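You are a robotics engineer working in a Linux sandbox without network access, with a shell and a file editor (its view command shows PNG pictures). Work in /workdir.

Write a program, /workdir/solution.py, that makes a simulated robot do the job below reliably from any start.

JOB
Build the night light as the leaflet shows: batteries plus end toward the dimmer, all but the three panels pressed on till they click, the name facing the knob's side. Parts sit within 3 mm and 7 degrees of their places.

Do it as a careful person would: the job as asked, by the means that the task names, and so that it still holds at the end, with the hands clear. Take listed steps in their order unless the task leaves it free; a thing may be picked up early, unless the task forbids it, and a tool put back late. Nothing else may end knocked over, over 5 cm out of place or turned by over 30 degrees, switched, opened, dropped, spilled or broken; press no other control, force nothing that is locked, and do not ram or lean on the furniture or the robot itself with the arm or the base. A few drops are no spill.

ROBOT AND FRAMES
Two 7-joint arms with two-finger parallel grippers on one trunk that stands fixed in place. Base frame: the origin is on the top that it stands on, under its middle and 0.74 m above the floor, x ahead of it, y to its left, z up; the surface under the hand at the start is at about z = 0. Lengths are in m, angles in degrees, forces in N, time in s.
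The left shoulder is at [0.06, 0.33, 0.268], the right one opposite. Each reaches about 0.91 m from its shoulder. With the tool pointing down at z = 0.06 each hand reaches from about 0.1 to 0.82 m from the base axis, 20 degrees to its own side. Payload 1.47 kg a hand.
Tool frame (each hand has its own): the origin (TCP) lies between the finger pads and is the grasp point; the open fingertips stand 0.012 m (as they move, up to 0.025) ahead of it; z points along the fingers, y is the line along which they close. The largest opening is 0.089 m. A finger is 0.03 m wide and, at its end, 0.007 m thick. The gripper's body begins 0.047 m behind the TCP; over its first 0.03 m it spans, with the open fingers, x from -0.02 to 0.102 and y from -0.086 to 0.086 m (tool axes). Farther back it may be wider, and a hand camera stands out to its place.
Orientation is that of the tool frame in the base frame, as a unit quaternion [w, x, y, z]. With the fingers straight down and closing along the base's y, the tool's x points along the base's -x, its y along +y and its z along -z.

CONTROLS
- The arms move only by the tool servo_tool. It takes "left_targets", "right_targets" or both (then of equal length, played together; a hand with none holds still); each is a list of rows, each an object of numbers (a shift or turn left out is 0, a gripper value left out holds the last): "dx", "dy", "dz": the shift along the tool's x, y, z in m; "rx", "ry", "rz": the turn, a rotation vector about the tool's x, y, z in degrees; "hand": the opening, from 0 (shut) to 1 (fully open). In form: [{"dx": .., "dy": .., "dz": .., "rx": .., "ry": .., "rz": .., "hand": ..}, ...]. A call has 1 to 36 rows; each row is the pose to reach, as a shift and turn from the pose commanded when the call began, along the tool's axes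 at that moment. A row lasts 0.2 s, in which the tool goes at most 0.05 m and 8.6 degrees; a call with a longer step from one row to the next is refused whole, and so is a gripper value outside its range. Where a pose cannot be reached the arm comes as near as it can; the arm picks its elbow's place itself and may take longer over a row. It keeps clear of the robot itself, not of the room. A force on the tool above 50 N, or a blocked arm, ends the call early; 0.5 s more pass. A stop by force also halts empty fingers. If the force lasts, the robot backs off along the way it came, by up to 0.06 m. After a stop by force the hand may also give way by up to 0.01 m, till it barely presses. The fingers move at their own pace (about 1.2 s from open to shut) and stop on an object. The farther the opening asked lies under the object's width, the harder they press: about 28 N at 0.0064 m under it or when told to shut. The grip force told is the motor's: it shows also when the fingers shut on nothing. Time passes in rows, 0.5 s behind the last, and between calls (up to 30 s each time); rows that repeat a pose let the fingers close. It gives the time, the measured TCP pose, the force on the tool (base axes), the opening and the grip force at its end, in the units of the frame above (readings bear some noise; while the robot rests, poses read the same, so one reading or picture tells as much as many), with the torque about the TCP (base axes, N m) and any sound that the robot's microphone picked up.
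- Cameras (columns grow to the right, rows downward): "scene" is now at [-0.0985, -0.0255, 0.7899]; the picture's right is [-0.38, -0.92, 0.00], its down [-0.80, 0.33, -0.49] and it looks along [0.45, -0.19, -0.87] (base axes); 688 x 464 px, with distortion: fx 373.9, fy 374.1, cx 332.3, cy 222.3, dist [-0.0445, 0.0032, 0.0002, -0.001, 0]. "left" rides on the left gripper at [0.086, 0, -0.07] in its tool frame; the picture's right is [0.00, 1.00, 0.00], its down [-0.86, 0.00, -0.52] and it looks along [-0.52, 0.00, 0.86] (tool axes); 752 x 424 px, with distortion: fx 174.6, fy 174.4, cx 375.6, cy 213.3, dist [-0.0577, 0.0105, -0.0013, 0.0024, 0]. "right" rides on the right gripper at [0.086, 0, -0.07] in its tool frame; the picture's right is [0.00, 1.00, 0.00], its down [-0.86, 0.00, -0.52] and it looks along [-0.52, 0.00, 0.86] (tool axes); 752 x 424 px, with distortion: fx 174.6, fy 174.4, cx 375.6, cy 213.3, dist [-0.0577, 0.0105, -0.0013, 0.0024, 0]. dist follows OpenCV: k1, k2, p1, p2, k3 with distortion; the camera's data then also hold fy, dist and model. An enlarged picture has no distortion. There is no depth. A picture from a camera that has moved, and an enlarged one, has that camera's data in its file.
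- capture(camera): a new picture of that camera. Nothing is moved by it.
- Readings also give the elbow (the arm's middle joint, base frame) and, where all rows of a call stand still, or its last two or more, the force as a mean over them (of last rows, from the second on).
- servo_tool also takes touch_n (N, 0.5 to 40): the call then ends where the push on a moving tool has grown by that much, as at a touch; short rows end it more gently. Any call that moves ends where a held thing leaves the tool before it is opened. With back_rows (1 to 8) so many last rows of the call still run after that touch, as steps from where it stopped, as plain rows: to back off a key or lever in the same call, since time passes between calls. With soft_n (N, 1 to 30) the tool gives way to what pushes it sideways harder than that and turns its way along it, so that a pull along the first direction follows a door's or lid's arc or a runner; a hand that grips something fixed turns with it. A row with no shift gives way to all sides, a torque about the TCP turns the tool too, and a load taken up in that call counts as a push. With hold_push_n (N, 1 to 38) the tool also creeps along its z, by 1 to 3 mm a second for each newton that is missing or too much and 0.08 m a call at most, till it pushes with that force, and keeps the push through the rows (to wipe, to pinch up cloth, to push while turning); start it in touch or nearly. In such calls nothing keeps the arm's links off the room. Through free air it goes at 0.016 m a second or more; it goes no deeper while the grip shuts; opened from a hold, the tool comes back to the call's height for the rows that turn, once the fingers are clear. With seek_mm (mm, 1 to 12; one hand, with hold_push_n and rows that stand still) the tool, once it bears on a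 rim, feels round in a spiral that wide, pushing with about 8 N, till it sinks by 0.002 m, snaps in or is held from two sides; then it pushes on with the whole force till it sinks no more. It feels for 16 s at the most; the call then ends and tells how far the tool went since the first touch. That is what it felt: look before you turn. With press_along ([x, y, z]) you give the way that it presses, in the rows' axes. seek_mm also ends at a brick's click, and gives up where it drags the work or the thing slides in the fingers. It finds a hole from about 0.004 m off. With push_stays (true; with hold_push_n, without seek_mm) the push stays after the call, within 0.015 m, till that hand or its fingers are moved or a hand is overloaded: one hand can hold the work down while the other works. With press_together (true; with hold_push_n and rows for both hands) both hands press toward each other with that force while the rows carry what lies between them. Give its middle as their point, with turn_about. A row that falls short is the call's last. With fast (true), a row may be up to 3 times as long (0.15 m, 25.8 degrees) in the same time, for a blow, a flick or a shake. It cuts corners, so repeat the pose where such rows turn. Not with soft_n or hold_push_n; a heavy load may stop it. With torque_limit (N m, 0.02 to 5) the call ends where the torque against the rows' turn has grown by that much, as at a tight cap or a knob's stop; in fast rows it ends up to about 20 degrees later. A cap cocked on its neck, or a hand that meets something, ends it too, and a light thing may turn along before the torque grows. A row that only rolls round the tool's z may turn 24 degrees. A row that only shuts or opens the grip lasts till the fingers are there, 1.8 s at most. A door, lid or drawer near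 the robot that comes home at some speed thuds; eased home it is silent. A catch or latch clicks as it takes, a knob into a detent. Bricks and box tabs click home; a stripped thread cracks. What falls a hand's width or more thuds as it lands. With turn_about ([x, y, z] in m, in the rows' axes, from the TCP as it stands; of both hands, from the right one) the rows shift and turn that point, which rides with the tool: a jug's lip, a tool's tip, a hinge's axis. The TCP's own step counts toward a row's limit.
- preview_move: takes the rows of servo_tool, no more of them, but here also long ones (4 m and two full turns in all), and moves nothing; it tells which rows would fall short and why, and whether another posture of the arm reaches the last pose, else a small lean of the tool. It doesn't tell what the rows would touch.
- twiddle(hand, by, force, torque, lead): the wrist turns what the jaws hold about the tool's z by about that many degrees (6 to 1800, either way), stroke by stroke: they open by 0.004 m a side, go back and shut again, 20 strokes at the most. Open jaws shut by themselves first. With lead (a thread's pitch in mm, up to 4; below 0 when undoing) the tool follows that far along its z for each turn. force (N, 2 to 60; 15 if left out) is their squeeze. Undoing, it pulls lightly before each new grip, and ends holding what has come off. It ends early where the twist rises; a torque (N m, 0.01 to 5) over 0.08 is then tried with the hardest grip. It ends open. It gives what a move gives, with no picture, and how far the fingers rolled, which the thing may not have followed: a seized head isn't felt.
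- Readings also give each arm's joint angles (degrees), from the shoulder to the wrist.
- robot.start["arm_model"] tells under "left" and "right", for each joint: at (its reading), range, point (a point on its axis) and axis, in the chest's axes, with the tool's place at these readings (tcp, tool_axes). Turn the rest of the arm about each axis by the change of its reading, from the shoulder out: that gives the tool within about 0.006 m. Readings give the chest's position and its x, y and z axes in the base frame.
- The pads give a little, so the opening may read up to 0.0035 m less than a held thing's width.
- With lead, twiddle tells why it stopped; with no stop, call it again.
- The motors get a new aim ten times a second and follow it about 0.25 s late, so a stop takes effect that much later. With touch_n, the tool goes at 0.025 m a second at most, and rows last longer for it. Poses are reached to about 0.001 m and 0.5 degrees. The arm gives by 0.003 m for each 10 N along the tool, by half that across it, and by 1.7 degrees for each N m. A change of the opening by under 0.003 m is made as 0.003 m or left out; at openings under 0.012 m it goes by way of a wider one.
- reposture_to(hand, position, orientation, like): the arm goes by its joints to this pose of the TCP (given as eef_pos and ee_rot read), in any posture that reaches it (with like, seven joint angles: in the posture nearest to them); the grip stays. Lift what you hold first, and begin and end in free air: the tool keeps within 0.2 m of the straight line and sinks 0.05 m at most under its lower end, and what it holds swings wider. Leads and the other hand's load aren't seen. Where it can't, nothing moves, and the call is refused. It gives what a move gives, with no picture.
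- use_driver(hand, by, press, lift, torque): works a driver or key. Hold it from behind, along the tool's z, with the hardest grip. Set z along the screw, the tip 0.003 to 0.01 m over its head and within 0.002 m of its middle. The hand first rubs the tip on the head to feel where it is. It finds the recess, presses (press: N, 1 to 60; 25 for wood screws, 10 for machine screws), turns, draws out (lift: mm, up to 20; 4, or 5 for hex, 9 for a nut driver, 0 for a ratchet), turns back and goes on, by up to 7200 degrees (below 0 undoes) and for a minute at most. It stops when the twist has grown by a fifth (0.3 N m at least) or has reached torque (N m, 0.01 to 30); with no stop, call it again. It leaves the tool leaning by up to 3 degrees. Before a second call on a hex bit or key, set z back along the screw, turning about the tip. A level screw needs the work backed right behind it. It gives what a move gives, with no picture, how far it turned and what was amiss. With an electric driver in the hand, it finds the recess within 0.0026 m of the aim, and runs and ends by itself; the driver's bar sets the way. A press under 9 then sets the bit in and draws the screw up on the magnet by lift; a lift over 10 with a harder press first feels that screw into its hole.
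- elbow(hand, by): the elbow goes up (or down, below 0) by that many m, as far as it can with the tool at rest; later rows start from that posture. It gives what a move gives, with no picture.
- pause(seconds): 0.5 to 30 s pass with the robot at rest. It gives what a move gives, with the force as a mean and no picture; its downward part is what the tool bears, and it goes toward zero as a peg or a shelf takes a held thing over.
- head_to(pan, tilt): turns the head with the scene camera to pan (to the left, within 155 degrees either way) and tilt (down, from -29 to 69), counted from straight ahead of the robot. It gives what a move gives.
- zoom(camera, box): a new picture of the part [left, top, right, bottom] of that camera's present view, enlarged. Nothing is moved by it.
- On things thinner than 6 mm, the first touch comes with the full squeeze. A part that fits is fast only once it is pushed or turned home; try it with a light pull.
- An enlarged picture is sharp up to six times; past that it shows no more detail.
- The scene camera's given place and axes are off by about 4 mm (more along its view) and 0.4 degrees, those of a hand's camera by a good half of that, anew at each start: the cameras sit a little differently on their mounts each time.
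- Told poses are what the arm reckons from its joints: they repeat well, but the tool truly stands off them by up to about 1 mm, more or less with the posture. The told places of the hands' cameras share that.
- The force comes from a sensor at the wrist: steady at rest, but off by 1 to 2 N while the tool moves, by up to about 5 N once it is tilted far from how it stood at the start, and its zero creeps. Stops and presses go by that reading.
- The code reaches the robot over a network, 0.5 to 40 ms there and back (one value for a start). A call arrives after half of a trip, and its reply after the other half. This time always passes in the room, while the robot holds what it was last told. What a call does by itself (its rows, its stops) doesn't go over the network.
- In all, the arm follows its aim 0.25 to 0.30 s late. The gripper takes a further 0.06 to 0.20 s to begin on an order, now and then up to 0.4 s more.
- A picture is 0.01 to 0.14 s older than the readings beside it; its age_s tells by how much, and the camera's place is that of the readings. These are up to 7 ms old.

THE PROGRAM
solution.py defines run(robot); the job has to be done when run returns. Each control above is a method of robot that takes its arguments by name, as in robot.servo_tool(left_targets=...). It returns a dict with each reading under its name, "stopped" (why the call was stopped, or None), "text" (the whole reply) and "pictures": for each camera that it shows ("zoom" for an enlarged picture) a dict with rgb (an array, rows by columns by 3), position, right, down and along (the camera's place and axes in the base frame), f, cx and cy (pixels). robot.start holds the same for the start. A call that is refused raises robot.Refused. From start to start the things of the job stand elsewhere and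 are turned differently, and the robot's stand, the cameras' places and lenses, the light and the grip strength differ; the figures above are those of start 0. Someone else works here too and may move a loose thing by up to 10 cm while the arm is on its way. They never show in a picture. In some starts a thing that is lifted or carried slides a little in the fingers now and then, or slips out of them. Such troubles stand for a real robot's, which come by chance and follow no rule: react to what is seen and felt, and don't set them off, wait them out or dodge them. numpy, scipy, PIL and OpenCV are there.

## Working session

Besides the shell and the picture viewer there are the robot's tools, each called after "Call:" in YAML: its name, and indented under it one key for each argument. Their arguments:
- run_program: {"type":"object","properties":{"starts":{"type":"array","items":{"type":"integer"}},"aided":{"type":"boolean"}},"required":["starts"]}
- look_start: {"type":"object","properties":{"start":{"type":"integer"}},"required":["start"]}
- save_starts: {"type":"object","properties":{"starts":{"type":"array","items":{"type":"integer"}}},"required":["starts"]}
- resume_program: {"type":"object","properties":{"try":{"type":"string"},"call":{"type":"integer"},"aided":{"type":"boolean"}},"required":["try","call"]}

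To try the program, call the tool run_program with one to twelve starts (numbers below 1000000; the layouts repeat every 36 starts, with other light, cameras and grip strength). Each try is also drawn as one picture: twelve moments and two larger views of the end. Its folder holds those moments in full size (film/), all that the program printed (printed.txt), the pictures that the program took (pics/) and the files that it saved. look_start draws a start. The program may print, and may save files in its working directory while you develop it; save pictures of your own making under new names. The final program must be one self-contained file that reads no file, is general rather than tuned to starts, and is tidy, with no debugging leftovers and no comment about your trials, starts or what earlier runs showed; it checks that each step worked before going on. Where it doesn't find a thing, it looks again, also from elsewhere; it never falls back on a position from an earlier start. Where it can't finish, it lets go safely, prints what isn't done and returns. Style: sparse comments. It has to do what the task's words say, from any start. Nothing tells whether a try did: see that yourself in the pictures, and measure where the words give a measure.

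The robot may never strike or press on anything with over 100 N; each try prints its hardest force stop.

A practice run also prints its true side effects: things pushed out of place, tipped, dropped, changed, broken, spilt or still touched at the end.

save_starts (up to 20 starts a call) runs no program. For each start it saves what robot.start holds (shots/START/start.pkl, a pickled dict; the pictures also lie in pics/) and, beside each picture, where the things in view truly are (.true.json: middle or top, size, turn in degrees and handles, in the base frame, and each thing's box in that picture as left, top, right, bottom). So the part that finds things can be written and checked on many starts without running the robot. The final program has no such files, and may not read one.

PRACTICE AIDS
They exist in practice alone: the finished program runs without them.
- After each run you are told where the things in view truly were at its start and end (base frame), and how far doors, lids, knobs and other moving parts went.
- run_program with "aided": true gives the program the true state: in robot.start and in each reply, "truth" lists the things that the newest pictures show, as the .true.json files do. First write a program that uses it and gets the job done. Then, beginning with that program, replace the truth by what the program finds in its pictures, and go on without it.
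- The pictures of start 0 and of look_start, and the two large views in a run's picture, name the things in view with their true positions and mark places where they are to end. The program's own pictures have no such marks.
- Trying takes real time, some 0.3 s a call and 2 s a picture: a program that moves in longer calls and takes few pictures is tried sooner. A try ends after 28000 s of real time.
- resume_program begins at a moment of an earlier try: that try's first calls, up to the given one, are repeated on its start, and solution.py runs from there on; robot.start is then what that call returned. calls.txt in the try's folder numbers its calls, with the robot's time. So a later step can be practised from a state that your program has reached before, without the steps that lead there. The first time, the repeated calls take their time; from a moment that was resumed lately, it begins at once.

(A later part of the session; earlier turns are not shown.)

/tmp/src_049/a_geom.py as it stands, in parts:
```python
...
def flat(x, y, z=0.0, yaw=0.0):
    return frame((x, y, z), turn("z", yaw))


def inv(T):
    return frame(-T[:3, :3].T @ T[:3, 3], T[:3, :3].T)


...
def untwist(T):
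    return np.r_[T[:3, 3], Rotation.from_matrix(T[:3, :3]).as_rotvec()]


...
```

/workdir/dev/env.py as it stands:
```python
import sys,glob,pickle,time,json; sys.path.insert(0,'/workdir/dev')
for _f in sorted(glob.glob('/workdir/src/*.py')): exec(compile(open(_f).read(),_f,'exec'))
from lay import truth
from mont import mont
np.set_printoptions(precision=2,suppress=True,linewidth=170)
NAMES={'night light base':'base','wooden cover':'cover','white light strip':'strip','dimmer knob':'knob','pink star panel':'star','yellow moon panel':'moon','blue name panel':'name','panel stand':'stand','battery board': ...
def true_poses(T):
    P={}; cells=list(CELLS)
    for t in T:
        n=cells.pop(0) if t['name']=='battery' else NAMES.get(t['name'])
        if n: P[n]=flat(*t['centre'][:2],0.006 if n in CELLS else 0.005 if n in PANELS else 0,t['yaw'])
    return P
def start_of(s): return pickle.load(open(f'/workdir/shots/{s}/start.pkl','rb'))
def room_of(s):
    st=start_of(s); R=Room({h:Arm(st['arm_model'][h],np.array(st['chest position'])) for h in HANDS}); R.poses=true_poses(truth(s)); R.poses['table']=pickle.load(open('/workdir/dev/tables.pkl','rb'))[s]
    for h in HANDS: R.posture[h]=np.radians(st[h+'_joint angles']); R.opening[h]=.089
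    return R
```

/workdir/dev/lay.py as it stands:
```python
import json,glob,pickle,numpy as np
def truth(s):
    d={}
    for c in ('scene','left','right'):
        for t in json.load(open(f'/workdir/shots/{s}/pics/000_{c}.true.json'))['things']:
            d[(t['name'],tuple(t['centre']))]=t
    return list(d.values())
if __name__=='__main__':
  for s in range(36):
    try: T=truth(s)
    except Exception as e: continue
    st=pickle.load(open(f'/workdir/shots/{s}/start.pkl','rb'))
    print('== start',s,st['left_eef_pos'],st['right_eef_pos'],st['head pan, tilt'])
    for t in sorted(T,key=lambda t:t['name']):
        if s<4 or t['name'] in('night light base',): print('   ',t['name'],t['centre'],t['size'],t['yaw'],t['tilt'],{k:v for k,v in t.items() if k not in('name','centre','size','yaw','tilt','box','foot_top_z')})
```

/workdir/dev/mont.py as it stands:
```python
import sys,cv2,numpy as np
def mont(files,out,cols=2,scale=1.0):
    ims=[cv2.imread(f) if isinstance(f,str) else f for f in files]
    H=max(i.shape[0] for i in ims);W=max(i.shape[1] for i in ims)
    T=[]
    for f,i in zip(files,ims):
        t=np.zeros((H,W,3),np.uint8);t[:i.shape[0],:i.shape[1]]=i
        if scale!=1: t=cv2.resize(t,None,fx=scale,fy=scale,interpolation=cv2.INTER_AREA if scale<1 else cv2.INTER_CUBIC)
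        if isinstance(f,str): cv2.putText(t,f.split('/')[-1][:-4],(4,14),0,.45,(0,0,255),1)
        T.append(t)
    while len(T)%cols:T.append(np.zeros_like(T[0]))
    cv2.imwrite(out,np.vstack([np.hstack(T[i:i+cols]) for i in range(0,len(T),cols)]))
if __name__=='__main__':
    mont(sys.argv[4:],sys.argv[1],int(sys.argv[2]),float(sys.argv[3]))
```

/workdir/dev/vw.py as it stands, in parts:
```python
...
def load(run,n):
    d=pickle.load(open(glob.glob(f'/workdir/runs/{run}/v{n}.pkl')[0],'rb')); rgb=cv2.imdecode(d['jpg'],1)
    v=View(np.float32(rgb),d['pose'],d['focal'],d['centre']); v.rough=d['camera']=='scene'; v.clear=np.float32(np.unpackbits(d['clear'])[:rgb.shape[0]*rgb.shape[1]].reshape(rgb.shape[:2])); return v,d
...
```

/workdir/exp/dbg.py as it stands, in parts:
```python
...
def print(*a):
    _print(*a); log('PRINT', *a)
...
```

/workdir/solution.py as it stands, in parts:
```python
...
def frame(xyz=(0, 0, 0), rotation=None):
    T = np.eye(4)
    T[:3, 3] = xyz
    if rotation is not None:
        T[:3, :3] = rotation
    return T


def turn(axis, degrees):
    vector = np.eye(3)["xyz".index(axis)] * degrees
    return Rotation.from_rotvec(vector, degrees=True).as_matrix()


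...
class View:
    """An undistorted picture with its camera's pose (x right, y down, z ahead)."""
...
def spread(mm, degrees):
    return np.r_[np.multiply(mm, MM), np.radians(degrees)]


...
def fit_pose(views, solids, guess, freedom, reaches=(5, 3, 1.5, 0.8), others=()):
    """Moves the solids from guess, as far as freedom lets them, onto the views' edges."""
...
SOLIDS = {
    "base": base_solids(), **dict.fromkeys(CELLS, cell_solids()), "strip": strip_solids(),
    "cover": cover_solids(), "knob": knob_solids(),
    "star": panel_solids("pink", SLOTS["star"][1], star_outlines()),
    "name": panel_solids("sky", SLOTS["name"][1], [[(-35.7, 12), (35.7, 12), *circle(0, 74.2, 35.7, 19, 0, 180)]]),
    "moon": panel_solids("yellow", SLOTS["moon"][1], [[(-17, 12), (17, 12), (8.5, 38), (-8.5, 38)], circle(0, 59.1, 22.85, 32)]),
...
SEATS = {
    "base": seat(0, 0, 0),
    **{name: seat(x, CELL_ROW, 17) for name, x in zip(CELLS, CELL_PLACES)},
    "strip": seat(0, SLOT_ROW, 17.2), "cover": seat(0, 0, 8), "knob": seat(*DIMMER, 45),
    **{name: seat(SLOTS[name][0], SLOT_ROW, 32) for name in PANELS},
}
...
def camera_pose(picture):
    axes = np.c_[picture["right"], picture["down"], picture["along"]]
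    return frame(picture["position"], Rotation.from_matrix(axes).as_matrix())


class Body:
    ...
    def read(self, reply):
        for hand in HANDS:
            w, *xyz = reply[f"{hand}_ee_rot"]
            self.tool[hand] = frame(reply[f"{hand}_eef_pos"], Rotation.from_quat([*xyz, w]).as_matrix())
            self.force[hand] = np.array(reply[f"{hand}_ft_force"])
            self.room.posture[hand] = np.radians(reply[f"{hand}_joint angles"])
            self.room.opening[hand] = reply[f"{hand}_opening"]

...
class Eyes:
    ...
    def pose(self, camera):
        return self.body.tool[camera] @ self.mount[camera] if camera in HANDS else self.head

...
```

```bash
cd /workdir; for r in 029_start0 031_start106 038_start32 039_start200 041_start5 042_start24; do echo "== $r"; awk '/plan star/{p=1} p' runs/$r/log.txt | grep -v "recognise\|spot\|measure\|near \|close \|load \|stock" | awk '/ down /{l2=l1; l1=$0; next} /rests at/{print l2; print l1} {print}' | cut -c1-150 | tail -32; done
```

```text
== 029_start0
[812/95]    rests at 0.6 9.6
[820/97]    confirm star 0.98 81 2.0 3.2
[820/97] plan moon right 19.1 [ 0.    0.   76.65] 0
[834/99]    grip 0.0041
[840/100] DROP moon [ 0.41 -0.36  0.22] 0
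[841/100] HEARD thud
[843/100] PRINT Trouble: left the tool.
[859/103]   made moon [ 389.  -272.8    2. ] 5.9 err [-0.2 -0.   0. ] 179.9 tilt 90
[872/106]   made moon [ 388.5 -273.     2. ] 5.8 err [-0.7 -0.1  0. ] 179.8 tilt 90
[872/106] plan moon right -3.4 [  0.   -23.77  64.75] 45
[890/108]    grip 0.0459
[914/111]      down [ 0.1 -0.4  0.2] [-0.   0.1  0. ] 2
[915/111]      down [ 0.8  0.7 -0.4] [ 0.4 -0.8  3.8] 2
[915/111]    rests at -0.4 3.8
[924/111]      down [ 0.3  0.8 11.9] [ 0.2 -0.   3.2] 2
[925/111]      down [ 0.7  0.5 11.6] [-0.4  0.2  9.2] 2
[925/111]    rests at 11.6 9.2
[931/111]      down [ 0.1 -0.  12.1] [-0.2 -0.2  5.3] 2
[932/111]      down [ 0.1 -0.  12.1] [ 0.5 -0.2  8.8] 2
[932/111]    rests at 12.1 8.8
[944/111]      down [ 0.4  0.2 -0.1] [-0.   0.9  5.9] 2
[945/111]      down [ 0.7  0.2 -0.2] [-0.6  1.3  9.4] 2
[945/111]    rests at -0.2 9.4
[953/113]    confirm star 0.85 45 1.3 2.2
[954/114]    confirm moon 0.82 75 1.4 0.8
[954/114] plan name right 18.2 [  0.     0.   102.65] 0
[969/116]    grip 0.0041
[977/117] DROP name [ 0.2  -0.17  0.28] 0
[978/117] HEARD thud
[980/117] PRINT Trouble: left the tool.
[995/120]   made name [ 203.2 -167.5   31.5] -59.5 err [ 0.2 -0.  -0.5] 0.5 tilt 0
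[1000/120] PRINT The night light is built.
== 031_start106
[370/55]      down [ 1.   0.  -0.1] [-0.6  0.2  0.8] 5
[371/55]      down [ 0.9  0.2 -0.1] [0.1 0.1 3.5] 5
[371/55]    rests at -0.1 3.5
[380/55]      down [ 0.7 -0.4 11.1] [-1.5 -0.   3.4] 5
[381/55]      down [ 0.5 -0.4 11.1] [-1.6 -0.4  7.6] 5
[381/55]    rests at 11.1 7.6
[393/55]      down [0.4 0.  0.1] [-0.  -0.4  5.9] 5
[394/55]      down [0.4 0.  0.1] [-0.5 -0.6  8.1] 5
[394/55]    rests at 0.1 8.1
[402/57]    confirm star 1.0 77 1.0 3.9
[402/57] plan moon right 19.6 [ 0.    0.   76.65] 0
[415/59]    grip 0.004
[434/62]      down [0.3 0.6 0.5] [0.2 0.2 0. ] 5
[435/62]      down [0.7 0.7 0.5] [-1.1 -0.3  3.4] 5
[435/62]    rests at 0.5 3.4
[450/62]      down [-0.1 -0.4  0.3] [0.5 0.4 5.6] 5
[451/62]      down [-0.1 -0.4  0.3] [-0.1  0.4  6.8] 5
[451/62]    rests at 0.3 6.8
[459/64]    confirm star 0.0 0 0.0 0.0
[460/65]    confirm moon 0.89 72 0.6 4.4
[460/65] plan name right 19.3 [  0.     0.   102.65] 0
[473/67]    grip 0.004
[492/70]      down [ 0.3 -0.4  0.6] [ 0.1 -0.1 -0.2] 5
[493/70]      down [ 0.7 -0.2  0.5] [-0.9 -0.4  3.4] 5
[493/70]    rests at 0.5 3.4
[508/70]      down [ 0.4  0.5 -0.3] [-1.2 -0.1  4.9] 5
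[509/70]      down [ 0.4  0.3 -0.3] [-0.3 -0.2  7.2] 5
[509/70]    rests at -0.3 7.2
[517/72]    confirm star 0.9 73 3.0 5.3
[518/73]    confirm moon 0.86 56 1.6 3.7
[519/74]    confirm name 0.91 105 1.5 0.5
[522/74] PRINT The night light is built.
== 038_start32
[1066/131]    glide 7 3 1 [0.42 0.26 0.31] None
[1067/131]    glide 9 76 2 [0.42 0.26 0.19] None
[1082/133]      down [ 0.9 -0.6  1.3] [ 0.7 -0.1  2.3] 5
[1083/133]      down [ 0.7 -0.8 -0.2] [ 1.1 -1.7  2.5] 5
[1083/133]    rests at -0.2 2.5
[1098/133]      down [ 0.1 -0.5 -2.6] [-0.1 -0.1  0. ] 5
[1099/133]      down [ 0.2 -0.5 -4.8] [0.2 0.2 0.1] 5
[1099/133]    rests at -4.8 0.1
[1099/133] PRINT Trouble: the name has not gone in.
[1105/134]    glide 4 33 0 [0.42 0.26 0.24] None
[1107/134]    glide 3 7 0 [0.42 0.26 0.19] None
[1121/136]      down [0.4 0.8 3.1] [-0.1 -0.2  0.1] 5
[1122/136]      down [ 0.4 -0.7  2.4] [1.3 1.  2.6] 5
[1122/136]    rests at 2.4 2.6
[1137/136]      down [-0.1 -0.  -2.7] [0.4 1.2 2. ] 5
[1138/136]      down [ 0.1  0.7 -4.7] [-0.7 -2.3  2.9] 5
[1138/136]    rests at -4.7 2.9
[1142/136] plan name left 19.0 [  0.     0.   102.65] 0
[1159/138]    grip 0.004
[1164/139]    glide 14 17 1 [0.44 0.25 0.26] None
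[1166/139]    glide 14 19 1 [0.44 0.25 0.29] None
[1168/139]    glide 3 3 2 [0.44 0.25 0.24] None
[1182/141]      down [-0.1 -0.9  0. ] [ 0.2 -0.3  0.1] 5
[1183/141]      down [ 0.1 -0.5 -0.2] [-0.8 -0.8  3.2] 5
[1183/141]    rests at -0.2 3.2
[1197/141]      down [-0.2 -0.1 -0.2] [-0.3  0.5  1.6] 5
[1198/141]      down [-0.3 -0.5 -0.2] [-0.5  2.   6.8] 5
[1198/141]    rests at -0.2 6.8
[1206/143]    confirm star 0.99 69 1.0 1.0
[1207/144]    confirm moon 0.67 52 1.7 3.7
[1208/145]    confirm name 0.96 110 1.3 0.2
[1211/145] PRINT The night light is built.
== 039_start200
[447/49]      down [ 0.5  0.1 11.2] [-0.3 -0.9  5.8] 5
[448/49]      down [ 0.5  0.1 11.2] [-0.4 -1.7  7.9] 5
[448/49]    rests at 11.2 7.9
[454/49]      down [-0.1  0.8 11.6] [ 0.2 -0.8  2.2] 5
[455/49]      down [-0.1  0.4 11.1] [-0.  -1.2  7.1] 5
[455/49]    rests at 11.1 7.1
[467/49]      down [-0.9  0.4 -0.2] [ 0.4 -1.4  4.6] 5
[468/49]      down [-0.9  0.3 -0.2] [-0.2 -1.1  8. ] 5
[468/49]    rests at -0.2 8.0
[476/51]    confirm star 0.99 71 1.3 0.5
[476/51] plan moon right 18.6 [ 0.    0.   76.65] 0
[490/53]    grip 0.0039
[512/56]      down [0.2 0.7 0.7] [ 0.2  0.5 -0.3] 5
[513/56]      down [0.4 1.  0.2] [-0.1 -0.1  3.1] 5
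[513/56]    rests at 0.2 3.1
[527/56]      down [ 0.7 -0.3  0.1] [ 0.5 -0.6  2.6] 5
[528/56]      down [ 0.6 -0.3  0. ] [ 0.2 -1.   6.4] 5
[528/56]    rests at 0.0 6.4
[536/58]    confirm star 0.0 0 0.0 0.0
[537/59]    confirm moon 0.97 69 1.2 3.3
[537/59] plan name right 18.8 [  0.     0.   102.65] 0
[551/61]    grip 0.0039
[578/64]      down [0.1 0.3 0.5] [ 0.2 -0.1  0.2] 5
[579/64]      down [0.3 0.7 0.4] [ 0.1 -0.9  3.9] 5
[579/64]    rests at 0.4 3.9
[594/64]      down [0.2 0.  0.2] [-1.3 -0.2  4.2] 5
[595/64]      down [0.1 0.2 0.1] [-1.5 -0.6  7.8] 5
[595/64]    rests at 0.1 7.8
[603/66]    confirm star 0.97 77 1.5 0.8
[604/67]    confirm moon 0.92 61 2.4 4.1
[605/68]    confirm name 0.92 106 1.7 0.4
[608/68] PRINT The night light is built.
== 041_start5
[293/33]      down [ 0.1 -0.4  0.1] [-1.1  0.2  7.9] 2
[293/33]    rests at 0.1 7.9
[301/35]    confirm star 1.0 67 1.0 1.1
[301/35] plan moon left 19.3 [ 0.    0.   76.65] 0
[315/37]    grip 0.0041
[337/40]      down [-0.   0.3  0.4] [ 0.3 -0.5 -0.1] 2
[338/40]      down [ 0.6 -0.1  0.2] [-0.9  0.1  3.6] 2
[338/40]    rests at 0.2 3.6
[352/40]      down [0.9 0.  0.2] [-1.1  0.1  3.1] 2
[353/40]      down [0.9 0.1 0.2] [-0.8  0.6  6.4] 2
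[353/40]    rests at 0.2 6.4
[361/42]    confirm star 0.0 0 0.0 0.0
[362/43]    confirm moon 0.95 71 1.3 1.4
[362/43] plan name right 15.5 [  0.     0.   102.65] 0
[378/45]    grip 0.0041
[405/48]      down [0.7 0.1 0.4] [ 0.5 -0.   1.1] 2
[406/48]      down [0.6 0.6 0.3] [-0.1 -0.8  4.5] 2
[406/48]    rests at 0.3 4.5
[421/48]      down [-0.3  0.5 -0.3] [-1.4 -1.3  5.9] 2
[422/48]      down [-0.2  0.4 -0.3] [-0.1 -1.2  7.4] 2
[422/48]    rests at -0.3 7.4
[430/50]    confirm star 0.91 75 3.1 5.0
[430/50] PRINT Trouble: the star is not in its seat.
[435/52]    confirm moon 0.87 60 1.7 0.3
[436/53]    confirm name 1.0 86 1.3 4.2
[451/56]   made star [284.2  40.   31.9] 144.8 err [-0.3  0.3 -0.2] -0.2 tilt 4
[451/56] plan star shove 0 [-0.03 -0.04  0.  ] 0
[422/48]      down [-0.2  0.4 -0.3] [-0.1 -1.2  7.4] 2
[461/56]      down [-0.2  0.7 14.4] [-0.8 -0.1  2.1] 2
[461/56]    rests at 14.4 2.1
[475/59]   made star [284.4  41.6  31.2] -35.3 err [ 0.2  0.4 -0.8] 179.7 tilt 0
[479/59] PRINT The night light is built.
== 042_start24
[750/90]    confirm star 0.98 48 1.0 4.3
[750/90] plan moon right 18.0 [ 0.    0.   76.65] 0
[764/92]    grip 0.0038
[790/95]      down [ 0.2 -0.3  0.3] [ 0.3 -0.1  0.2] 5
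[791/95]      down [0.1 0.2 0.1] [ 0.7 -0.8  4.2] 5
[791/95]    rests at 0.1 4.2
[800/95]      down [ 0.1  0.3 11.4] [ 1.2 -1.7  4.1] 5
[801/95]      down [ 0.6  0.1 10.9] [ 2.6 -1.1  6.4] 5
[801/95]    rests at 10.9 6.4
[807/95]      down [ 0.1  0.6 11.6] [ 1.  -1.3  4.5] 5
[808/95]      down [ 0.4  0.4 11.4] [ 1.6 -1.9  6.9] 5
[808/95]    rests at 11.4 6.9
[814/95]      down [-0.2 -0.  11.4] [ 0.2 -0.3  1.7] 5
[815/95]      down [-0.1  0.4 11.3] [ 1.6 -2.3  7.4] 5
[815/95]    rests at 11.3 7.4
[826/95]      down [ 0.3 -0.2  0.1] [-0.9  0.4  1.3] 5
[827/95]      down [0.2 0.3 0. ] [ 0.3 -1.5  7.5] 5
[827/95]    rests at 0.0 7.5
[835/97]    confirm star 0.0 0 0.0 0.0
[836/98]    confirm moon 0.95 70 1.6 1.1
[836/98] plan name right 18.5 [  0.     0.   102.65] 0
[851/100]    grip 0.0038
[881/103]      down [0.  0.7 0.4] [-0.2 -0.   0.2] 5
[882/103]      down [-0.2  1.1  0.1] [ 0.3 -0.8  4.4] 5
[882/103]    rests at 0.1 4.4
[896/103]      down [ 0.3 -0.5  0.3] [ 2.1 -0.3  2.1] 5
[897/103]      down [ 0.7 -0.8  0.1] [ 2.  -0.1  6.5] 5
[897/103]    rests at 0.1 6.5
[905/105]    confirm star 0.99 69 0.9 4.3
[906/106]    confirm moon 0.95 61 1.8 0.5
[907/107]    confirm name 0.96 110 1.7 0.5
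[912/107] PRINT The night light is built.
```

```bash
cd /workdir && cat > exp/lean1.py <<'EOF'
import numpy as np
def run(robot):
    s=robot.start
    hand=min(('left','right'),key=lambda h: abs(s[h+'_opening']-0.004))
    def look(tag,r=None):
        T={}
        for cam in (hand,'scene'):
            T.update({t['name']:t for t in robot.capture(camera=cam).get('truth',[])})
        print(tag,[(n.split()[1],t['tilt'],t['centre']) for n,t in T.items() if n.endswith('panel') and t['centre'][2]>0.07], r and (r[hand+'_eef_pos'],r[hand+'_opening'],r[hand+'_ft_force'],r[hand+'_ee_rot']))
    def go(rows): return robot.servo_tool(**{hand+'_targets':rows})
    look('held',s)
    look('open',go([{'hand':14/89}]))
    look('cage',go([{'hand':8/89}]))
    look('open',go([{'hand':14/89}]))
    look('back',go([{'dz':-0.004},{'dz':-0.008},{'dz':-0.012}]))
    look('rise',go([{'dz':-0.025},{'dz':-0.05}]))
EOF
cp exp/lean1.py solution.py; sed -n 490,500p runs/049_start510/calls.txt
```

```text
490 554.4 s servo_tool
491 555.2 s servo_tool
492 555.9 s servo_tool
493 556.7 s servo_tool
494 557.4 s servo_tool
495 558.4 s servo_tool
496 559.6 s servo_tool
497 560.3 s servo_tool
498 564.4 s servo_tool
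499 565.4 s pause
500 565.4 s zoom
```

Call:
resume_program:
  try: "049_start510"
  call: 494
  aided: true

```text
start 510: the program ran to its end; ended at 563 s after 17 calls; force stops 0; side effects: none; picture: runs/050_start510/film.png
truly, at the start (base frame, m): night light base middle [0.393, -0.121, 0.026], turned -82.0 degrees; yellow moon panel middle [0.406, -0.432, 0.046], turned -80.0 degrees; blue name panel middle [0.423, -0.526, 0.06], turned -80.0 degrees; pink star panel middle [0.394, -0.358, 0.046], turned -80.0 degrees; battery middle [0.242, -0.079, 0.013], turned -98.0 degrees; battery middle [0.292, -0.086, 0.013], turned -98.0 degrees; white light strip middle [0.276, -0.232, 0.007], turned 67.0 degrees; wooden cover middle [0.217, -0.429, 0.018], turned 104.0 degrees; dimmer knob middle [0.29, 0.074, 0.009], turned 152.0 degrees; panel stand middle [0.41, -0.452, 0.009], turned -80.0 degrees; leaflet middle [0.596, -0.106, 0.133], turned -90.0 degrees; battery board middle [0.266, -0.082, 0.005], turned -98.0 degrees
truly, at the end (base frame, m): night light base middle [0.392, -0.119, 0.026], turned -82.0 degrees; yellow moon panel middle [0.397, -0.054, 0.073], turned -82.0 degrees; blue name panel middle [0.423, -0.526, 0.06], turned -80.0 degrees; pink star panel middle [0.415, -0.181, 0.073], turned -82.0 degrees; battery middle [0.382, -0.123, 0.024], turned -82.0 degrees; battery middle [0.373, -0.062, 0.024], turned -82.0 degrees; white light strip middle [0.405, -0.118, 0.024], turned 98.0 degrees; wooden cover middle [0.392, -0.119, 0.026], turned -82.0 degrees; dimmer knob middle [0.391, -0.188, 0.053], turned 103.0 degrees; leaflet middle [0.596, -0.106, 0.133], turned -90.0 degrees; battery board middle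 [0.266, -0.082, 0.005], turned -98.0 degrees; panel stand middle [0.41, -0.452, 0.009], turned -80.0 degrees
held [('moon', 1, [0.397, -0.055, 0.073]), ('star', 0, [0.415, -0.181, 0.073])] ([0.3967, -0.055, 0.1196], 0.0039, [0.4, 0.3, 0.6], [0.001, 0.655, 0.755, 0.005])
open [('moon', 0, [0.397, -0.054, 0.073]), ('star', 0, [0.415, -0.181, 0.073])] ([0.3968, -0.055, 0.1195], 0.014, [0.4, 0.2, 0.2], [0.001, 0.655, 0.755, 0.005])
cage [('moon', 0, [0.397, -0.054, 0.073]), ('star', 0, [0.415, -0.181, 0.073])] ([0.3968, -0.055, 0.1195], 0.0081, [0.4, 0.3, 0.2], [0.001, 0.655, 0.755, 0.005])
open [('moon', 0, [0.397, -0.054, 0.073]), ('star', 0, [0.415, -0.181, 0.073])] ([0.3968, -0.055, 0.1194], 0.014, [0.6, 0.4, 0.3], [0.001, 0.655, 0.755, 0.005])
back [('moon', 0, [0.397, -0.054, 0.073]), ('star', 0, [0.415, -0.181, 0.073])] ([0.3964, -0.0551, 0.1318], 0.014, [0.1, 0.7, 0.2], [0.001, 0.655, 0.755, 0.006])
rise [('moon', 0, [0.397, -0.054, 0.073]), ('star', 0, [0.415, -0.181, 0.073])] ([0.3961, -0.055, 0.1813], 0.014, [0.4, 0.5, -0.1], [0.001, 0.655, 0.755, 0.006])
```

```bash
cd /workdir && cp /tmp/final_049.py solution.py && cat src/a_geom.py | sed -n 1,84p && cat > dev/t_lean2.py <<'EOF'
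from env import *
def V(run,n):
    j=json.load(open(f'/workdir/runs/{run}/pics/{n}_zoom.json')); rgb=cv2.imread(f'/workdir/runs/{run}/pics/{n}_zoom.png')[...,::-1].astype(np.float32)
    return View(rgb,camera_pose(j),j['f'],(j['cx'],j['cy']))
base=flat(.392,-.119,0,-82)
for c,ps in ((483,[(484,'star')]),(545,[(547,'moon')]),(612,[(613,'star'),(614,'moon'),(615,'name')])):
    f=fit_pose([V('049_start510',c)],SOLIDS['cover'],base@SEATS['cover'],spread((5,5,5),(.3,.3,2)),(6,4,2,1))
    for n,name in ps:
        g=f.pose@inv(SEATS['cover'])@SEATS[name]
        h=fit_pose([V('049_start510',n)],SOLIDS[name],g,spread((2,2,1.5),(3,2,2)),(6,4,2.5,1.5,.8))
        print(n,name,round(f.score,2),round(h.score,2),untwist(inv(g)@h.pose)*[1e3,1e3,1e3,57.3,57.3,57.3])
EOF
cd dev; OMP_NUM_THREADS=1 python3 t_lean2.py
```

```text
"""Builds the night light: batteries, light strip, cover, knob and three panels."""
import contextlib
import copy
import functools
import itertools
from collections import namedtuple

import cv2
import numpy as np
from scipy.sparse.csgraph import shortest_path
from scipy.spatial.distance import cdist
from scipy.spatial.transform import Rotation

MM = 0.001
UP = np.array([0.0, 0.0, 1.0])


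# ---------------------------------------------------------------- frames

def unit(v):
    return v / np.maximum(np.linalg.norm(v, axis=-1, keepdims=True), 1e-12)


def dots(a, b):
    return np.sum(a * b, -1)


def ramp(x, zero, one):
    return np.clip((x - zero) / (one - zero), 0, 1)


def frame(xyz=(0, 0, 0), rotation=None):
    T = np.eye(4)
    T[:3, 3] = xyz
    if rotation is not None:
        T[:3, :3] = rotation
    return T


def turn(axis, degrees):
    vector = np.eye(3)["xyz".index(axis)] * degrees
    return Rotation.from_rotvec(vector, degrees=True).as_matrix()


def flat(x, y, z=0.0, yaw=0.0):
    return frame((x, y, z), turn("z", yaw))


def inv(T):
    return frame(-T[:3, :3].T @ T[:3, 3], T[:3, :3].T)


def apply(T, points):
    return np.asarray(points, float) @ T[:3, :3].T + T[:3, 3]


def twist(v):
    return frame(v[:3], Rotation.from_rotvec(v[3:]).as_matrix())


def untwist(T):
    return np.r_[T[:3, 3], Rotation.from_matrix(T[:3, :3]).as_rotvec()]


def yaw_of(T):
    return float(np.degrees(np.arctan2(T[1, 0], T[0, 0])))


def wrap(degrees):
    return (degrees + 180.0) % 360.0 - 180.0


def raised(T, height):
    return frame((0, 0, height)) @ T


def gap_between(A, B):
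    d = untwist(inv(A) @ B)
    return float(np.linalg.norm(d[:3])), float(np.degrees(np.linalg.norm(d[3:])))


def lean_of(T):
    """Degrees between the z axis and the vertical, up or down."""
    return float(np.degrees(np.arccos(min(abs(T[2, 2]), 1.0))))
484 star 0.69 0.8 [ 0.12  0.51 -0.34  0.31  0.56 -0.66]
547 moon 0.55 0.53 [ 1.63 -5.59 -0.03 -4.65 -0.99  0.79]
613 star 0.3 0.71 [-4.12 -3.73 -2.7   0.41  0.99 -2.2 ]
614 moon 0.3 0.44 [-1.5   0.92  1.47 -0.52  1.2  -1.6 ]
615 name 0.3 0.64 [ 1.89 -7.94 -2.89 -2.48 -1.47 -0.55]
```

```bash
cd /workdir && cat > exp/lean2.py <<'EOF'
def run(robot):
    s=robot.start; T={}
    for cam in ('left','right','scene'):
        T.update({t['name']:t for t in robot.capture(camera=cam).get('truth',[])})
    print([(n.split()[1],t['tilt'],t['centre']) for n,t in T.items() if n.endswith('panel') and t['centre'][2]>0.07],[(s[h+'_eef_pos'],s[h+'_opening']) for h in ('left','right')])
EOF
cp exp/lean2.py solution.py; grep -n "def travel_height" -A12 src/e_room.py; grep -n "def climb" -A8 src/e_room.py;  grep -n "def is_seated" -A6 src/e_room.py; grep -n "def column" -A32 src/e_room.py
```

```text
123:    def travel_height(self, point):
124-        """How high a hand and its load have to be to get away from over point."""
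125-        tops = [corners_of(name, pose)[:, 2].max() + 0.02 for name, pose in self.poses.items()
126-                if name in ORDER and np.linalg.norm((middle_of(name, pose) - point)[:2]) < 0.12]
127-        return max([TRAVEL_HEIGHT, *tops])
128-
129-    def climb(self, name, pose):
130-        """How far a part has to be raised from there to travel."""
131-        with self.without(name):
132-            return max(self.travel_height(middle_of(name, pose)) - corners_of(name, pose)[:, 2].min(), 0.04)
133-
134-    @staticmethod
135-    def hand_bulk(opening, load):
129:    def climb(self, name, pose):
130-        """How far a part has to be raised from there to travel."""
131-        with self.without(name):
132-            return max(self.travel_height(middle_of(name, pose)) - corners_of(name, pose)[:, 2].min(), 0.04)
133-
134-    @staticmethod
135-    def hand_bulk(opening, load):
136-        balls = [hand_balls(opening), finger_balls(opening)]
137-        if load:
73:    def is_seated(self, name, pose):
74-        """Whether a part in that pose is about where it, or its like, belongs."""
75-        if name in CELLS and abs(pose[:3, 0] @ self.poses["base"][:3, 1]) > 0.3:
76-            return False
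77-        return any(gap_between(pose, self.seat(like))[0] < 0.012 for like in ORDER if SOLIDS[like] is SOLIDS[name])
78-
79-    def lies_over(self, pose, name):
214:    def column(self, hand, tool, height, opening, load=None, touching=None):
215-        """The best way to come straight down to tool from that much higher, or None."""
216-        q = self.easy_postures(hand, tool)
217-        if not len(q):
218-            return None
219-        gaps = self.clearance(hand, q, opening, None, touching, alone=True)
220-        merits = np.minimum(gaps, ENOUGH_ROOM) - 0.004 * awkwardness(q) - 0.0005 * np.abs(q - self.posture[hand]) @ JOINT_REACH
221-        for i in np.argsort(-merits)[:3]:
222-            line = [q[i]]
223-            for share in (0.5, 1.0) if height else ():
224-                line.append(None if line[-1] is None else self.posture_near(hand, raised(tool, share * height), line[-1]))
225-            if gaps[i] < LEAST_ROOM or line[-1] is None or self.is_barred(hand, line[-1]):
226-                continue
227-            line = np.array(line)
228-            balls = self.swept(hand, line, opening, load)
229-            gap = min(self.rest_for(other(hand), balls)[1], *self.clearance(hand, line[-1], opening, load, alone=True),
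230-                      *self.clearance(hand, line, opening, None, touching, alone=True))
231-            if gap >= LEAST_ROOM:
232-                return Column(merits[i] - max(min(gaps[i], ENOUGH_ROOM) - gap, 0), hand, line[-1], opening, balls)
233-        return None
234-
235-    def straight(self, hand, *tools):
236-        """The least gap on straight lines from where the tool is through tools."""
237-        line, here = [self.posture[hand]], self.arms[hand].tool_at(self.posture[hand])[0]
238-        for start, end in zip((here, *tools), tools):
239-            for share in (1 / 3, 2 / 3, 1):
240-                line.append(self.posture_near(hand, start @ twist(share * untwist(inv(start) @ end)), line[-1]))
241-                if line[-1] is None:
242-                    return -1.0
243-        return self.clearance(hand, np.array(line[1:]), self.opening[hand], self.load[hand]).min()
244-
245-    def gap_at(self, hand, tool):
246-        """The least gap, but for the load, with the tool at a pose nearby."""
```

Call:
resume_program:
  try: "049_start510"
  call: 495
  aided: true

```text
start 510: the program ran to its end; ended at 558 s after 3 calls; force stops 0; side effects: none; picture: runs/051_start510/film.png
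truly, at the start (base frame, m): night light base middle [0.393, -0.121, 0.026], turned -82.0 degrees; yellow moon panel middle [0.406, -0.432, 0.046], turned -80.0 degrees; blue name panel middle [0.423, -0.526, 0.06], turned -80.0 degrees; pink star panel middle [0.394, -0.358, 0.046], turned -80.0 degrees; battery middle [0.242, -0.079, 0.013], turned -98.0 degrees; battery middle [0.292, -0.086, 0.013], turned -98.0 degrees; white light strip middle [0.276, -0.232, 0.007], turned 67.0 degrees; wooden cover middle [0.217, -0.429, 0.018], turned 104.0 degrees; dimmer knob middle [0.29, 0.074, 0.009], turned 152.0 degrees; panel stand middle [0.41, -0.452, 0.009], turned -80.0 degrees; leaflet middle [0.596, -0.106, 0.133], turned -90.0 degrees; battery board middle [0.266, -0.082, 0.005], turned -98.0 degrees
truly, at the end (base frame, m): night light base middle [0.392, -0.119, 0.026], turned -82.0 degrees; yellow moon panel middle [0.397, -0.054, 0.073], turned -82.0 degrees; blue name panel middle [0.423, -0.526, 0.06], turned -80.0 degrees; pink star panel middle [0.415, -0.181, 0.073], turned -82.0 degrees; wooden cover middle [0.392, -0.119, 0.026], turned -82.0 degrees; dimmer knob middle [0.391, -0.188, 0.053], turned 103.0 degrees; battery board middle [0.266, -0.082, 0.005], turned -98.0 degrees; leaflet middle [0.596, -0.106, 0.133], turned -90.0 degrees; panel stand middle [0.41, -0.452, 0.009], turned -80.0 degrees
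[('moon', 0, [0.397, -0.054, 0.073]), ('star', 0, [0.415, -0.181, 0.073])] [([0.2842, 0.0095, 0.5801], 0.0), ([0.3967, -0.0549, 0.1195], 0.014)]
```

Call:
resume_program:
  try: "049_start510"
  call: 498
  aided: true

```text
start 510: the program ran to its end; ended at 564 s after 3 calls; force stops 0; side effects: none; picture: runs/052_start510/film.png
truly, at the start (base frame, m): night light base middle [0.393, -0.121, 0.026], turned -82.0 degrees; yellow moon panel middle [0.406, -0.432, 0.046], turned -80.0 degrees; blue name panel middle [0.423, -0.526, 0.06], turned -80.0 degrees; pink star panel middle [0.394, -0.358, 0.046], turned -80.0 degrees; battery middle [0.242, -0.079, 0.013], turned -98.0 degrees; battery middle [0.292, -0.086, 0.013], turned -98.0 degrees; white light strip middle [0.276, -0.232, 0.007], turned 67.0 degrees; wooden cover middle [0.217, -0.429, 0.018], turned 104.0 degrees; dimmer knob middle [0.29, 0.074, 0.009], turned 152.0 degrees; panel stand middle [0.41, -0.452, 0.009], turned -80.0 degrees; leaflet middle [0.596, -0.106, 0.133], turned -90.0 degrees; battery board middle [0.266, -0.082, 0.005], turned -98.0 degrees
truly, at the end (base frame, m): night light base middle [0.392, -0.119, 0.026], turned -82.0 degrees; yellow moon panel middle [0.397, -0.054, 0.073], turned -82.0 degrees; blue name panel middle [0.423, -0.526, 0.06], turned -80.0 degrees; pink star panel middle [0.415, -0.181, 0.073], turned -82.0 degrees; white light strip middle [0.405, -0.118, 0.024], turned 98.0 degrees; wooden cover middle [0.392, -0.119, 0.026], turned -82.0 degrees; dimmer knob middle [0.391, -0.188, 0.053], turned 103.0 degrees; leaflet middle [0.596, -0.106, 0.133], turned -90.0 degrees; battery board middle [0.266, -0.082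, 0.005], turned -98.0 degrees; panel stand middle [0.41, -0.452, 0.009], turned -80.0 degrees
[('moon', 0, [0.397, -0.054, 0.073]), ('star', 0, [0.415, -0.181, 0.073])] [([0.2842, 0.0095, 0.5801], 0.0), ([0.4808, -0.0432, 0.1593], 0.014)]
```

Call:
resume_program:
  try: "049_start510"
  call: 533
  aided: true

```text
start 510: the program ran to its end; ended at 608 s after 3 calls; force stops 0; side effects: nl name is still touched; picture: runs/053_start510/film.png
truly, at the start (base frame, m): night light base middle [0.393, -0.121, 0.026], turned -82.0 degrees; yellow moon panel middle [0.406, -0.432, 0.046], turned -80.0 degrees; blue name panel middle [0.423, -0.526, 0.06], turned -80.0 degrees; pink star panel middle [0.394, -0.358, 0.046], turned -80.0 degrees; battery middle [0.242, -0.079, 0.013], turned -98.0 degrees; battery middle [0.292, -0.086, 0.013], turned -98.0 degrees; white light strip middle [0.276, -0.232, 0.007], turned 67.0 degrees; wooden cover middle [0.217, -0.429, 0.018], turned 104.0 degrees; dimmer knob middle [0.29, 0.074, 0.009], turned 152.0 degrees; panel stand middle [0.41, -0.452, 0.009], turned -80.0 degrees; leaflet middle [0.596, -0.106, 0.133], turned -90.0 degrees; battery board middle [0.266, -0.082, 0.005], turned -98.0 degrees
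truly, at the end (base frame, m): night light base middle [0.392, -0.119, 0.026], turned -82.0 degrees; yellow moon panel middle [0.397, -0.054, 0.073], turned -82.0 degrees; blue name panel middle [0.405, -0.118, 0.123], turned -82.0 degrees; pink star panel middle [0.415, -0.181, 0.073], turned -82.0 degrees; white light strip middle [0.405, -0.118, 0.024], turned 98.0 degrees; wooden cover middle [0.392, -0.119, 0.026], turned -82.0 degrees; dimmer knob middle [0.391, -0.188, 0.053], turned 103.0 degrees; leaflet middle [0.596, -0.106, 0.133], turned -90.0 degrees; battery board middle [0.266, -0.082, 0.005], turned -98.0 degrees; panel stand middle [0.41, -0.452, 0.009], turned -80.0 degrees
[('moon', 0, [0.397, -0.054, 0.073]), ('name', 0, [0.405, -0.118, 0.123]), ('star', 0, [0.415, -0.181, 0.073])] [([0.2842, 0.0095, 0.5803], 0.0), ([0.4047, -0.1173, 0.1703], 0.0039)]
```

Call:
resume_program:
  try: "049_start510"
  call: 571
  aided: true

```text
start 510: the program ran to its end; ended at 642 s after 3 calls; force stops 0; side effects: none; picture: runs/054_start510/film.png
truly, at the start (base frame, m): night light base middle [0.393, -0.121, 0.026], turned -82.0 degrees; yellow moon panel middle [0.406, -0.432, 0.046], turned -80.0 degrees; blue name panel middle [0.423, -0.526, 0.06], turned -80.0 degrees; pink star panel middle [0.394, -0.358, 0.046], turned -80.0 degrees; battery middle [0.242, -0.079, 0.013], turned -98.0 degrees; battery middle [0.292, -0.086, 0.013], turned -98.0 degrees; white light strip middle [0.276, -0.232, 0.007], turned 67.0 degrees; wooden cover middle [0.217, -0.429, 0.018], turned 104.0 degrees; dimmer knob middle [0.29, 0.074, 0.009], turned 152.0 degrees; panel stand middle [0.41, -0.452, 0.009], turned -80.0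 degrees; leaflet middle [0.596, -0.106, 0.133], turned -90.0 degrees; battery board middle [0.266, -0.082, 0.005], turned -98.0 degrees
truly, at the end (base frame, m): night light base middle [0.392, -0.119, 0.026], turned -82.0 degrees; yellow moon panel middle [0.399, -0.054, 0.073], turned -82.0 degrees; blue name panel middle [0.405, -0.118, 0.087], turned -81.0 degrees; pink star panel middle [0.415, -0.181, 0.073], turned -82.0 degrees; wooden cover middle [0.392, -0.119, 0.026], turned -82.0 degrees; dimmer knob middle [0.391, -0.188, 0.053], turned 103.0 degrees
[('moon', 4, [0.399, -0.054, 0.073]), ('name', 0, [0.405, -0.118, 0.087]), ('star', 0, [0.415, -0.181, 0.073])] [([0.2841, 0.0094, 0.5801], 0.0), ([0.4272, -0.1967, 0.5798], 0.014)]
```

Call:
resume_program:
  try: "049_start510"
  call: 544
  aided: true

```text
start 510: the program ran to its end; ended at 617 s after 3 calls; force stops 0; side effects: nl name is still touched; picture: runs/055_start510/film.png
truly, at the start (base frame, m): night light base middle [0.393, -0.121, 0.026], turned -82.0 degrees; yellow moon panel middle [0.406, -0.432, 0.046], turned -80.0 degrees; blue name panel middle [0.423, -0.526, 0.06], turned -80.0 degrees; pink star panel middle [0.394, -0.358, 0.046], turned -80.0 degrees; battery middle [0.242, -0.079, 0.013], turned -98.0 degrees; battery middle [0.292, -0.086, 0.013], turned -98.0 degrees; white light strip middle [0.276, -0.232, 0.007], turned 67.0 degrees; wooden cover middle [0.217, -0.429, 0.018], turned 104.0 degrees; dimmer knob middle [0.29, 0.074, 0.009], turned 152.0 degrees; panel stand middle [0.41, -0.452, 0.009], turned -80.0 degrees; leaflet middle [0.596, -0.106, 0.133], turned -90.0 degrees; battery board middle [0.266, -0.082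, 0.005], turned -98.0 degrees
truly, at the end (base frame, m): night light base middle [0.392, -0.119, 0.026], turned -82.0 degrees; yellow moon panel middle [0.399, -0.054, 0.073], turned -82.0 degrees; blue name panel middle [0.414, -0.117, 0.099], turned -82.0 degrees; pink star panel middle [0.415, -0.181, 0.073], turned -82.0 degrees; white light strip middle [0.405, -0.118, 0.024], turned 98.0 degrees; wooden cover middle [0.392, -0.119, 0.026], turned -82.0 degrees; dimmer knob middle [0.391, -0.188, 0.053], turned 103.0 degrees; leaflet middle [0.596, -0.106, 0.133], turned -90.0 degrees; battery board middle [0.266, -0.082, 0.005], turned -98.0 degrees; panel stand middle [0.41, -0.452, 0.009], turned -80.0 degrees
[('moon', 4, [0.399, -0.054, 0.073]), ('name', 0, [0.414, -0.117, 0.099]), ('star', 0, [0.415, -0.181, 0.073])] [([0.2842, 0.0095, 0.5801], 0.0), ([0.4136, -0.116, 0.1462], 0.0039)]
```

Call:
resume_program:
  try: "049_start510"
  call: 559
  aided: true

```text
start 510: the program ran to its end; ended at 629 s after 3 calls; force stops 0; side effects: nl name is still touched; picture: runs/056_start510/film.png
truly, at the start (base frame, m): night light base middle [0.393, -0.121, 0.026], turned -82.0 degrees; yellow moon panel middle [0.406, -0.432, 0.046], turned -80.0 degrees; blue name panel middle [0.423, -0.526, 0.06], turned -80.0 degrees; pink star panel middle [0.394, -0.358, 0.046], turned -80.0 degrees; battery middle [0.242, -0.079, 0.013], turned -98.0 degrees; battery middle [0.292, -0.086, 0.013], turned -98.0 degrees; white light strip middle [0.276, -0.232, 0.007], turned 67.0 degrees; wooden cover middle [0.217, -0.429, 0.018], turned 104.0 degrees; dimmer knob middle [0.29, 0.074, 0.009], turned 152.0 degrees; panel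 stand middle [0.41, -0.452, 0.009], turned -80.0 degrees; leaflet middle [0.596, -0.106, 0.133], turned -90.0 degrees; battery board middle [0.266, -0.082, 0.005], turned -98.0 degrees
truly, at the end (base frame, m): night light base middle [0.392, -0.119, 0.026], turned -82.0 degrees; yellow moon panel middle [0.399, -0.054, 0.073], turned -82.0 degrees; blue name panel middle [0.406, -0.118, 0.087], turned -81.0 degrees; pink star panel middle [0.415, -0.181, 0.073], turned -82.0 degrees; wooden cover middle [0.392, -0.119, 0.026], turned -82.0 degrees; dimmer knob middle [0.391, -0.188, 0.053], turned 103.0 degrees; leaflet middle [0.596, -0.106, 0.133], turned -90.0 degrees; battery board middle [0.266, -0.082, 0.005], turned -98.0 degrees; panel stand middle [0.41, -0.452, 0.009], turned -80.0 degrees
[('moon', 4, [0.399, -0.054, 0.073]), ('name', 0, [0.406, -0.118, 0.087]), ('star', 0, [0.415, -0.181, 0.073])] [([0.2841, 0.0095, 0.5801], 0.0), ([0.4058, -0.1172, 0.1366], 0.0039)]
```

```bash
cd /workdir && sed -n 533,571p runs/049_start510/calls.txt | awk '{printf "%s:%s(%.1f) ", $1,substr($4,1,3),$2-p; p=$2}'
```

```text
533:zoo(608.3) 534:ser(1.1) 535:ser(0.8) 536:ser(0.7) 537:ser(0.8) 538:ser(0.8) 539:ser(0.7) 540:ser(0.8) 541:ser(0.7) 542:ser(0.8) 543:ser(0.7) 544:ser(0.8) 545:ser(0.8) 546:ser(0.8) 547:ser(0.8) 548:ser(0.8) 549:ser(0.7) 550:ser(0.8) 551:ser(0.7) 552:ser(0.8) 553:ser(0.8) 554:ser(0.7) 555:ser(0.8) 556:ser(0.7) 557:ser(0.8) 558:ser(0.7) 559:ser(0.8) 560:ser(1.0) 561:ser(1.1) 562:ser(1.0) 563:ser(4.1) 564:pau(1.0) 565:zoo(0.0) 566:zoo(0.8) 567:zoo(0.1) 568:zoo(0.1) 569:rep(1.5) 570:rep(1.6) 571:rep(0.9) 
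```

```bash
cd /workdir && cp /tmp/final_049.py solution.py; cat > dev/t_lean3.py <<'EOF'
from env import *
import re
from multiprocessing import Pool
N={'star':'pink star panel','moon':'yellow moon panel','name':'blue name panel'}
def one(a):
    d,pic,name,last=a
    v=pickle.load(open(f'{d}/v{pic}.pkl','rb'))
    if 'cover' not in v['poses']: return None
    rgb=cv2.imdecode(v['jpg'],1).astype(np.float32); w=View(rgb,v['pose'],v['focal'],v['centre']); w.clear=np.unpackbits(v['clear'])[:w.clear.size].reshape(w.clear.shape).astype(np.float32)
    g=v['poses']['cover']@inv(SEATS['cover'])@SEATS[name]
    others=[(SOLIDS[n],p) for n,p in v['poses'].items() if n!=name and np.linalg.norm(p[:3,3]-g[:3,3])<.3]
    t=[t for t in v['truth'] if t['name']==N[name]]
    out=[]
    f=fit_pose([w],SOLIDS[name],g,spread((2,2,1.5),(2,2,2)),(4,2.5,1.5,.8),others); out.append(f)
    sh=frame((0,0,.012))
    for lean in (0,4.5,-4.5):
        out.append(fit_pose([w],SOLIDS[name],g@sh@frame(rotation=turn('x',lean))@inv(sh),spread((2,2,1.5),(2,2,2)),(4,2.5,1.5,.8),others))
    return d[-12:],pic,name,last,t[0]['tilt'] if t else None,[(f.count,f.total,untwist(inv(g)@f.pose)*[1e3,1e3,1e3,57.3,57.3,57.3]) for f in out]
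if __name__=='__main__':
    A=[]
    for d in sorted(glob.glob('/workdir/runs/0[34]*'))+sorted(glob.glob('/workdir/runs/029*')):
        try: L=re.findall(r'/(\d+)\]\s+confirm (star|moon|name)',open(d+'/log.txt').read())
        except OSError: continue
        A+=[(d,int(p),n,i>=len(L)-3 and L[-1][1]=='name') for i,(p,n) in enumerate(L)]
    R=[r for r in Pool(6).map(one,A) if r]; pickle.dump(R,open('/tmp/lean.pkl','wb'))
    print(len(R),'hidden in last look',sum(r[3] and r[5][0][1]<40 for r in R),'of',sum(r[3] for r in R))
    up=[r for r in R if r[4] is not None and r[4]<=1 and r[5][0][1]>=40]
    print('upright',len(up),np.sort([abs(r[5][0][2][3]) for r in up])[::-1][:12], 'shift',np.sort([np.linalg.norm(r[5][0][2][:3]) for r in up])[::-1][:8],'mean',np.mean([r[5][0][2] for r in up],0),'score',np.sort([r[5][0][0]/r[5][0][1] for r in up])[:10])
    for r in R:
        if r[4] and r[4]>1 or r[5][0][1]>=40 and abs(r[5][0][2][3])>1.6: print(r[:5],*[f'{c}/{t} {x[3]:.1f}' for c,t,x in r[5]],r[5][0][2],sep=' | ')
EOF
cd dev; nproc; OMP_NUM_THREADS=1 python3 t_lean3.py
```

```text
2
411 hidden in last look 7 of 201
upright 320 [1.5  1.48 1.38 1.31 1.25 1.23 1.22 1.16 1.13 1.1  1.09 1.06] shift [2.8  2.62 2.57 2.53 2.49 2.43 2.39 2.29] mean [-0.4   0.89 -0.68  0.16  0.31 -0.27] score [0.75 0.82 0.82 0.83 0.83 0.83 0.85 0.85 0.85 0.85]
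('031_start106', 57, 'star', False, 4) | 77/77 3.9 | 77/77 3.9 | 78/84 5.2 | 77/77 3.7 | [-0.39  0.89 -0.19  3.87  0.19 -0.15]
('031_start106', 64, 'star', False, 4) | 0/0 0.0 | 0/0 0.0 | 0/0 4.5 | 0/0 -4.5 | [0. 0. 0. 0. 0. 0.]
('031_start106', 65, 'moon', False, 4) | 72/81 -4.4 | 72/81 -4.4 | 58/82 -3.3 | 73/82 -4.4 | [-0.56 -0.06 -0.29 -4.37  0.69 -0.12]
('031_start106', 72, 'star', True, 4) | 73/81 5.1 | 73/81 5.1 | 73/73 4.2 | 71/72 3.9 | [-1.91  2.25  0.15  5.11  1.16 -0.7 ]
('031_start106', 73, 'moon', True, 4) | 56/65 -3.7 | 56/65 -3.7 | 28/79 -0.5 | 66/66 -4.0 | [ 0.63 -0.1  -1.47 -3.73  0.19 -0.1 ]
('/038_start32', 144, 'moon', True, 5) | 52/78 -3.7 | 52/78 -3.7 | 28/70 -0.9 | 60/66 -4.4 | [-0.49 -0.04 -1.63 -3.73  0.04 -0.32]
('039_start200', 59, 'moon', False, 4) | 69/71 -3.2 | 69/71 -3.2 | 67/70 -3.1 | 68/71 -3.4 | [-0.57  0.68 -0.76 -3.19  0.47 -0.7 ]
('039_start200', 67, 'moon', True, 5) | 61/66 -4.1 | 61/66 -4.1 | 22/77 0.9 | 60/62 -4.3 | [ 0.69 -0.4  -2.24 -4.13 -0.09  0.03]
('s/041_start5', 50, 'star', True, 4) | 75/82 4.9 | 75/82 4.9 | 70/75 4.3 | 9/55 -5.3 | [-1.73  2.56  0.42  4.9   0.65 -0.89]
('s/041_start5', 53, 'name', True, 5) | 86/86 4.2 | 86/86 4.2 | 86/86 4.6 | 87/87 3.7 | [-0.07  0.65 -1.09  4.18 -0.26  0.05]
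('s/042_start2', 104, 'moon', False, 3) | 71/71 2.8 | 71/71 2.8 | 71/71 2.9 | 71/71 2.7 | [ 0.53  0.62 -1.12  2.8  -0.36  0.15]
('/042_start24', 90, 'star', False, 4) | 48/49 -4.3 | 48/49 -4.3 | 36/48 -1.3 | 48/55 -5.4 | [ 0.67 -0.7  -0.19 -4.29 -0.22 -0.47]
('/042_start24', 97, 'star', False, 4) | 0/1 0.0 | 0/1 0.0 | 0/6 4.5 | 0/0 -4.5 | [0. 0. 0. 0. 0. 0.]
('/042_start24', 105, 'star', True, 4) | 69/70 -4.2 | 69/70 -4.2 | 20/79 1.9 | 69/69 -4.3 | [-0.22  0.46 -0.75 -4.17  0.73 -0.62]
('s/029_start0', 97, 'star', False, 4) | 81/83 3.2 | 81/83 3.2 | 80/83 3.7 | 78/82 2.5 | [1.45 1.31 0.42 3.19 0.39 0.06]
('s/029_start0', 113, 'star', False, 4) | 45/53 2.0 | 45/53 2.0 | 46/53 4.0 | 45/55 -0.5 | [ 0.9   0.9   0.35  2.   -0.58 -0.82]
```

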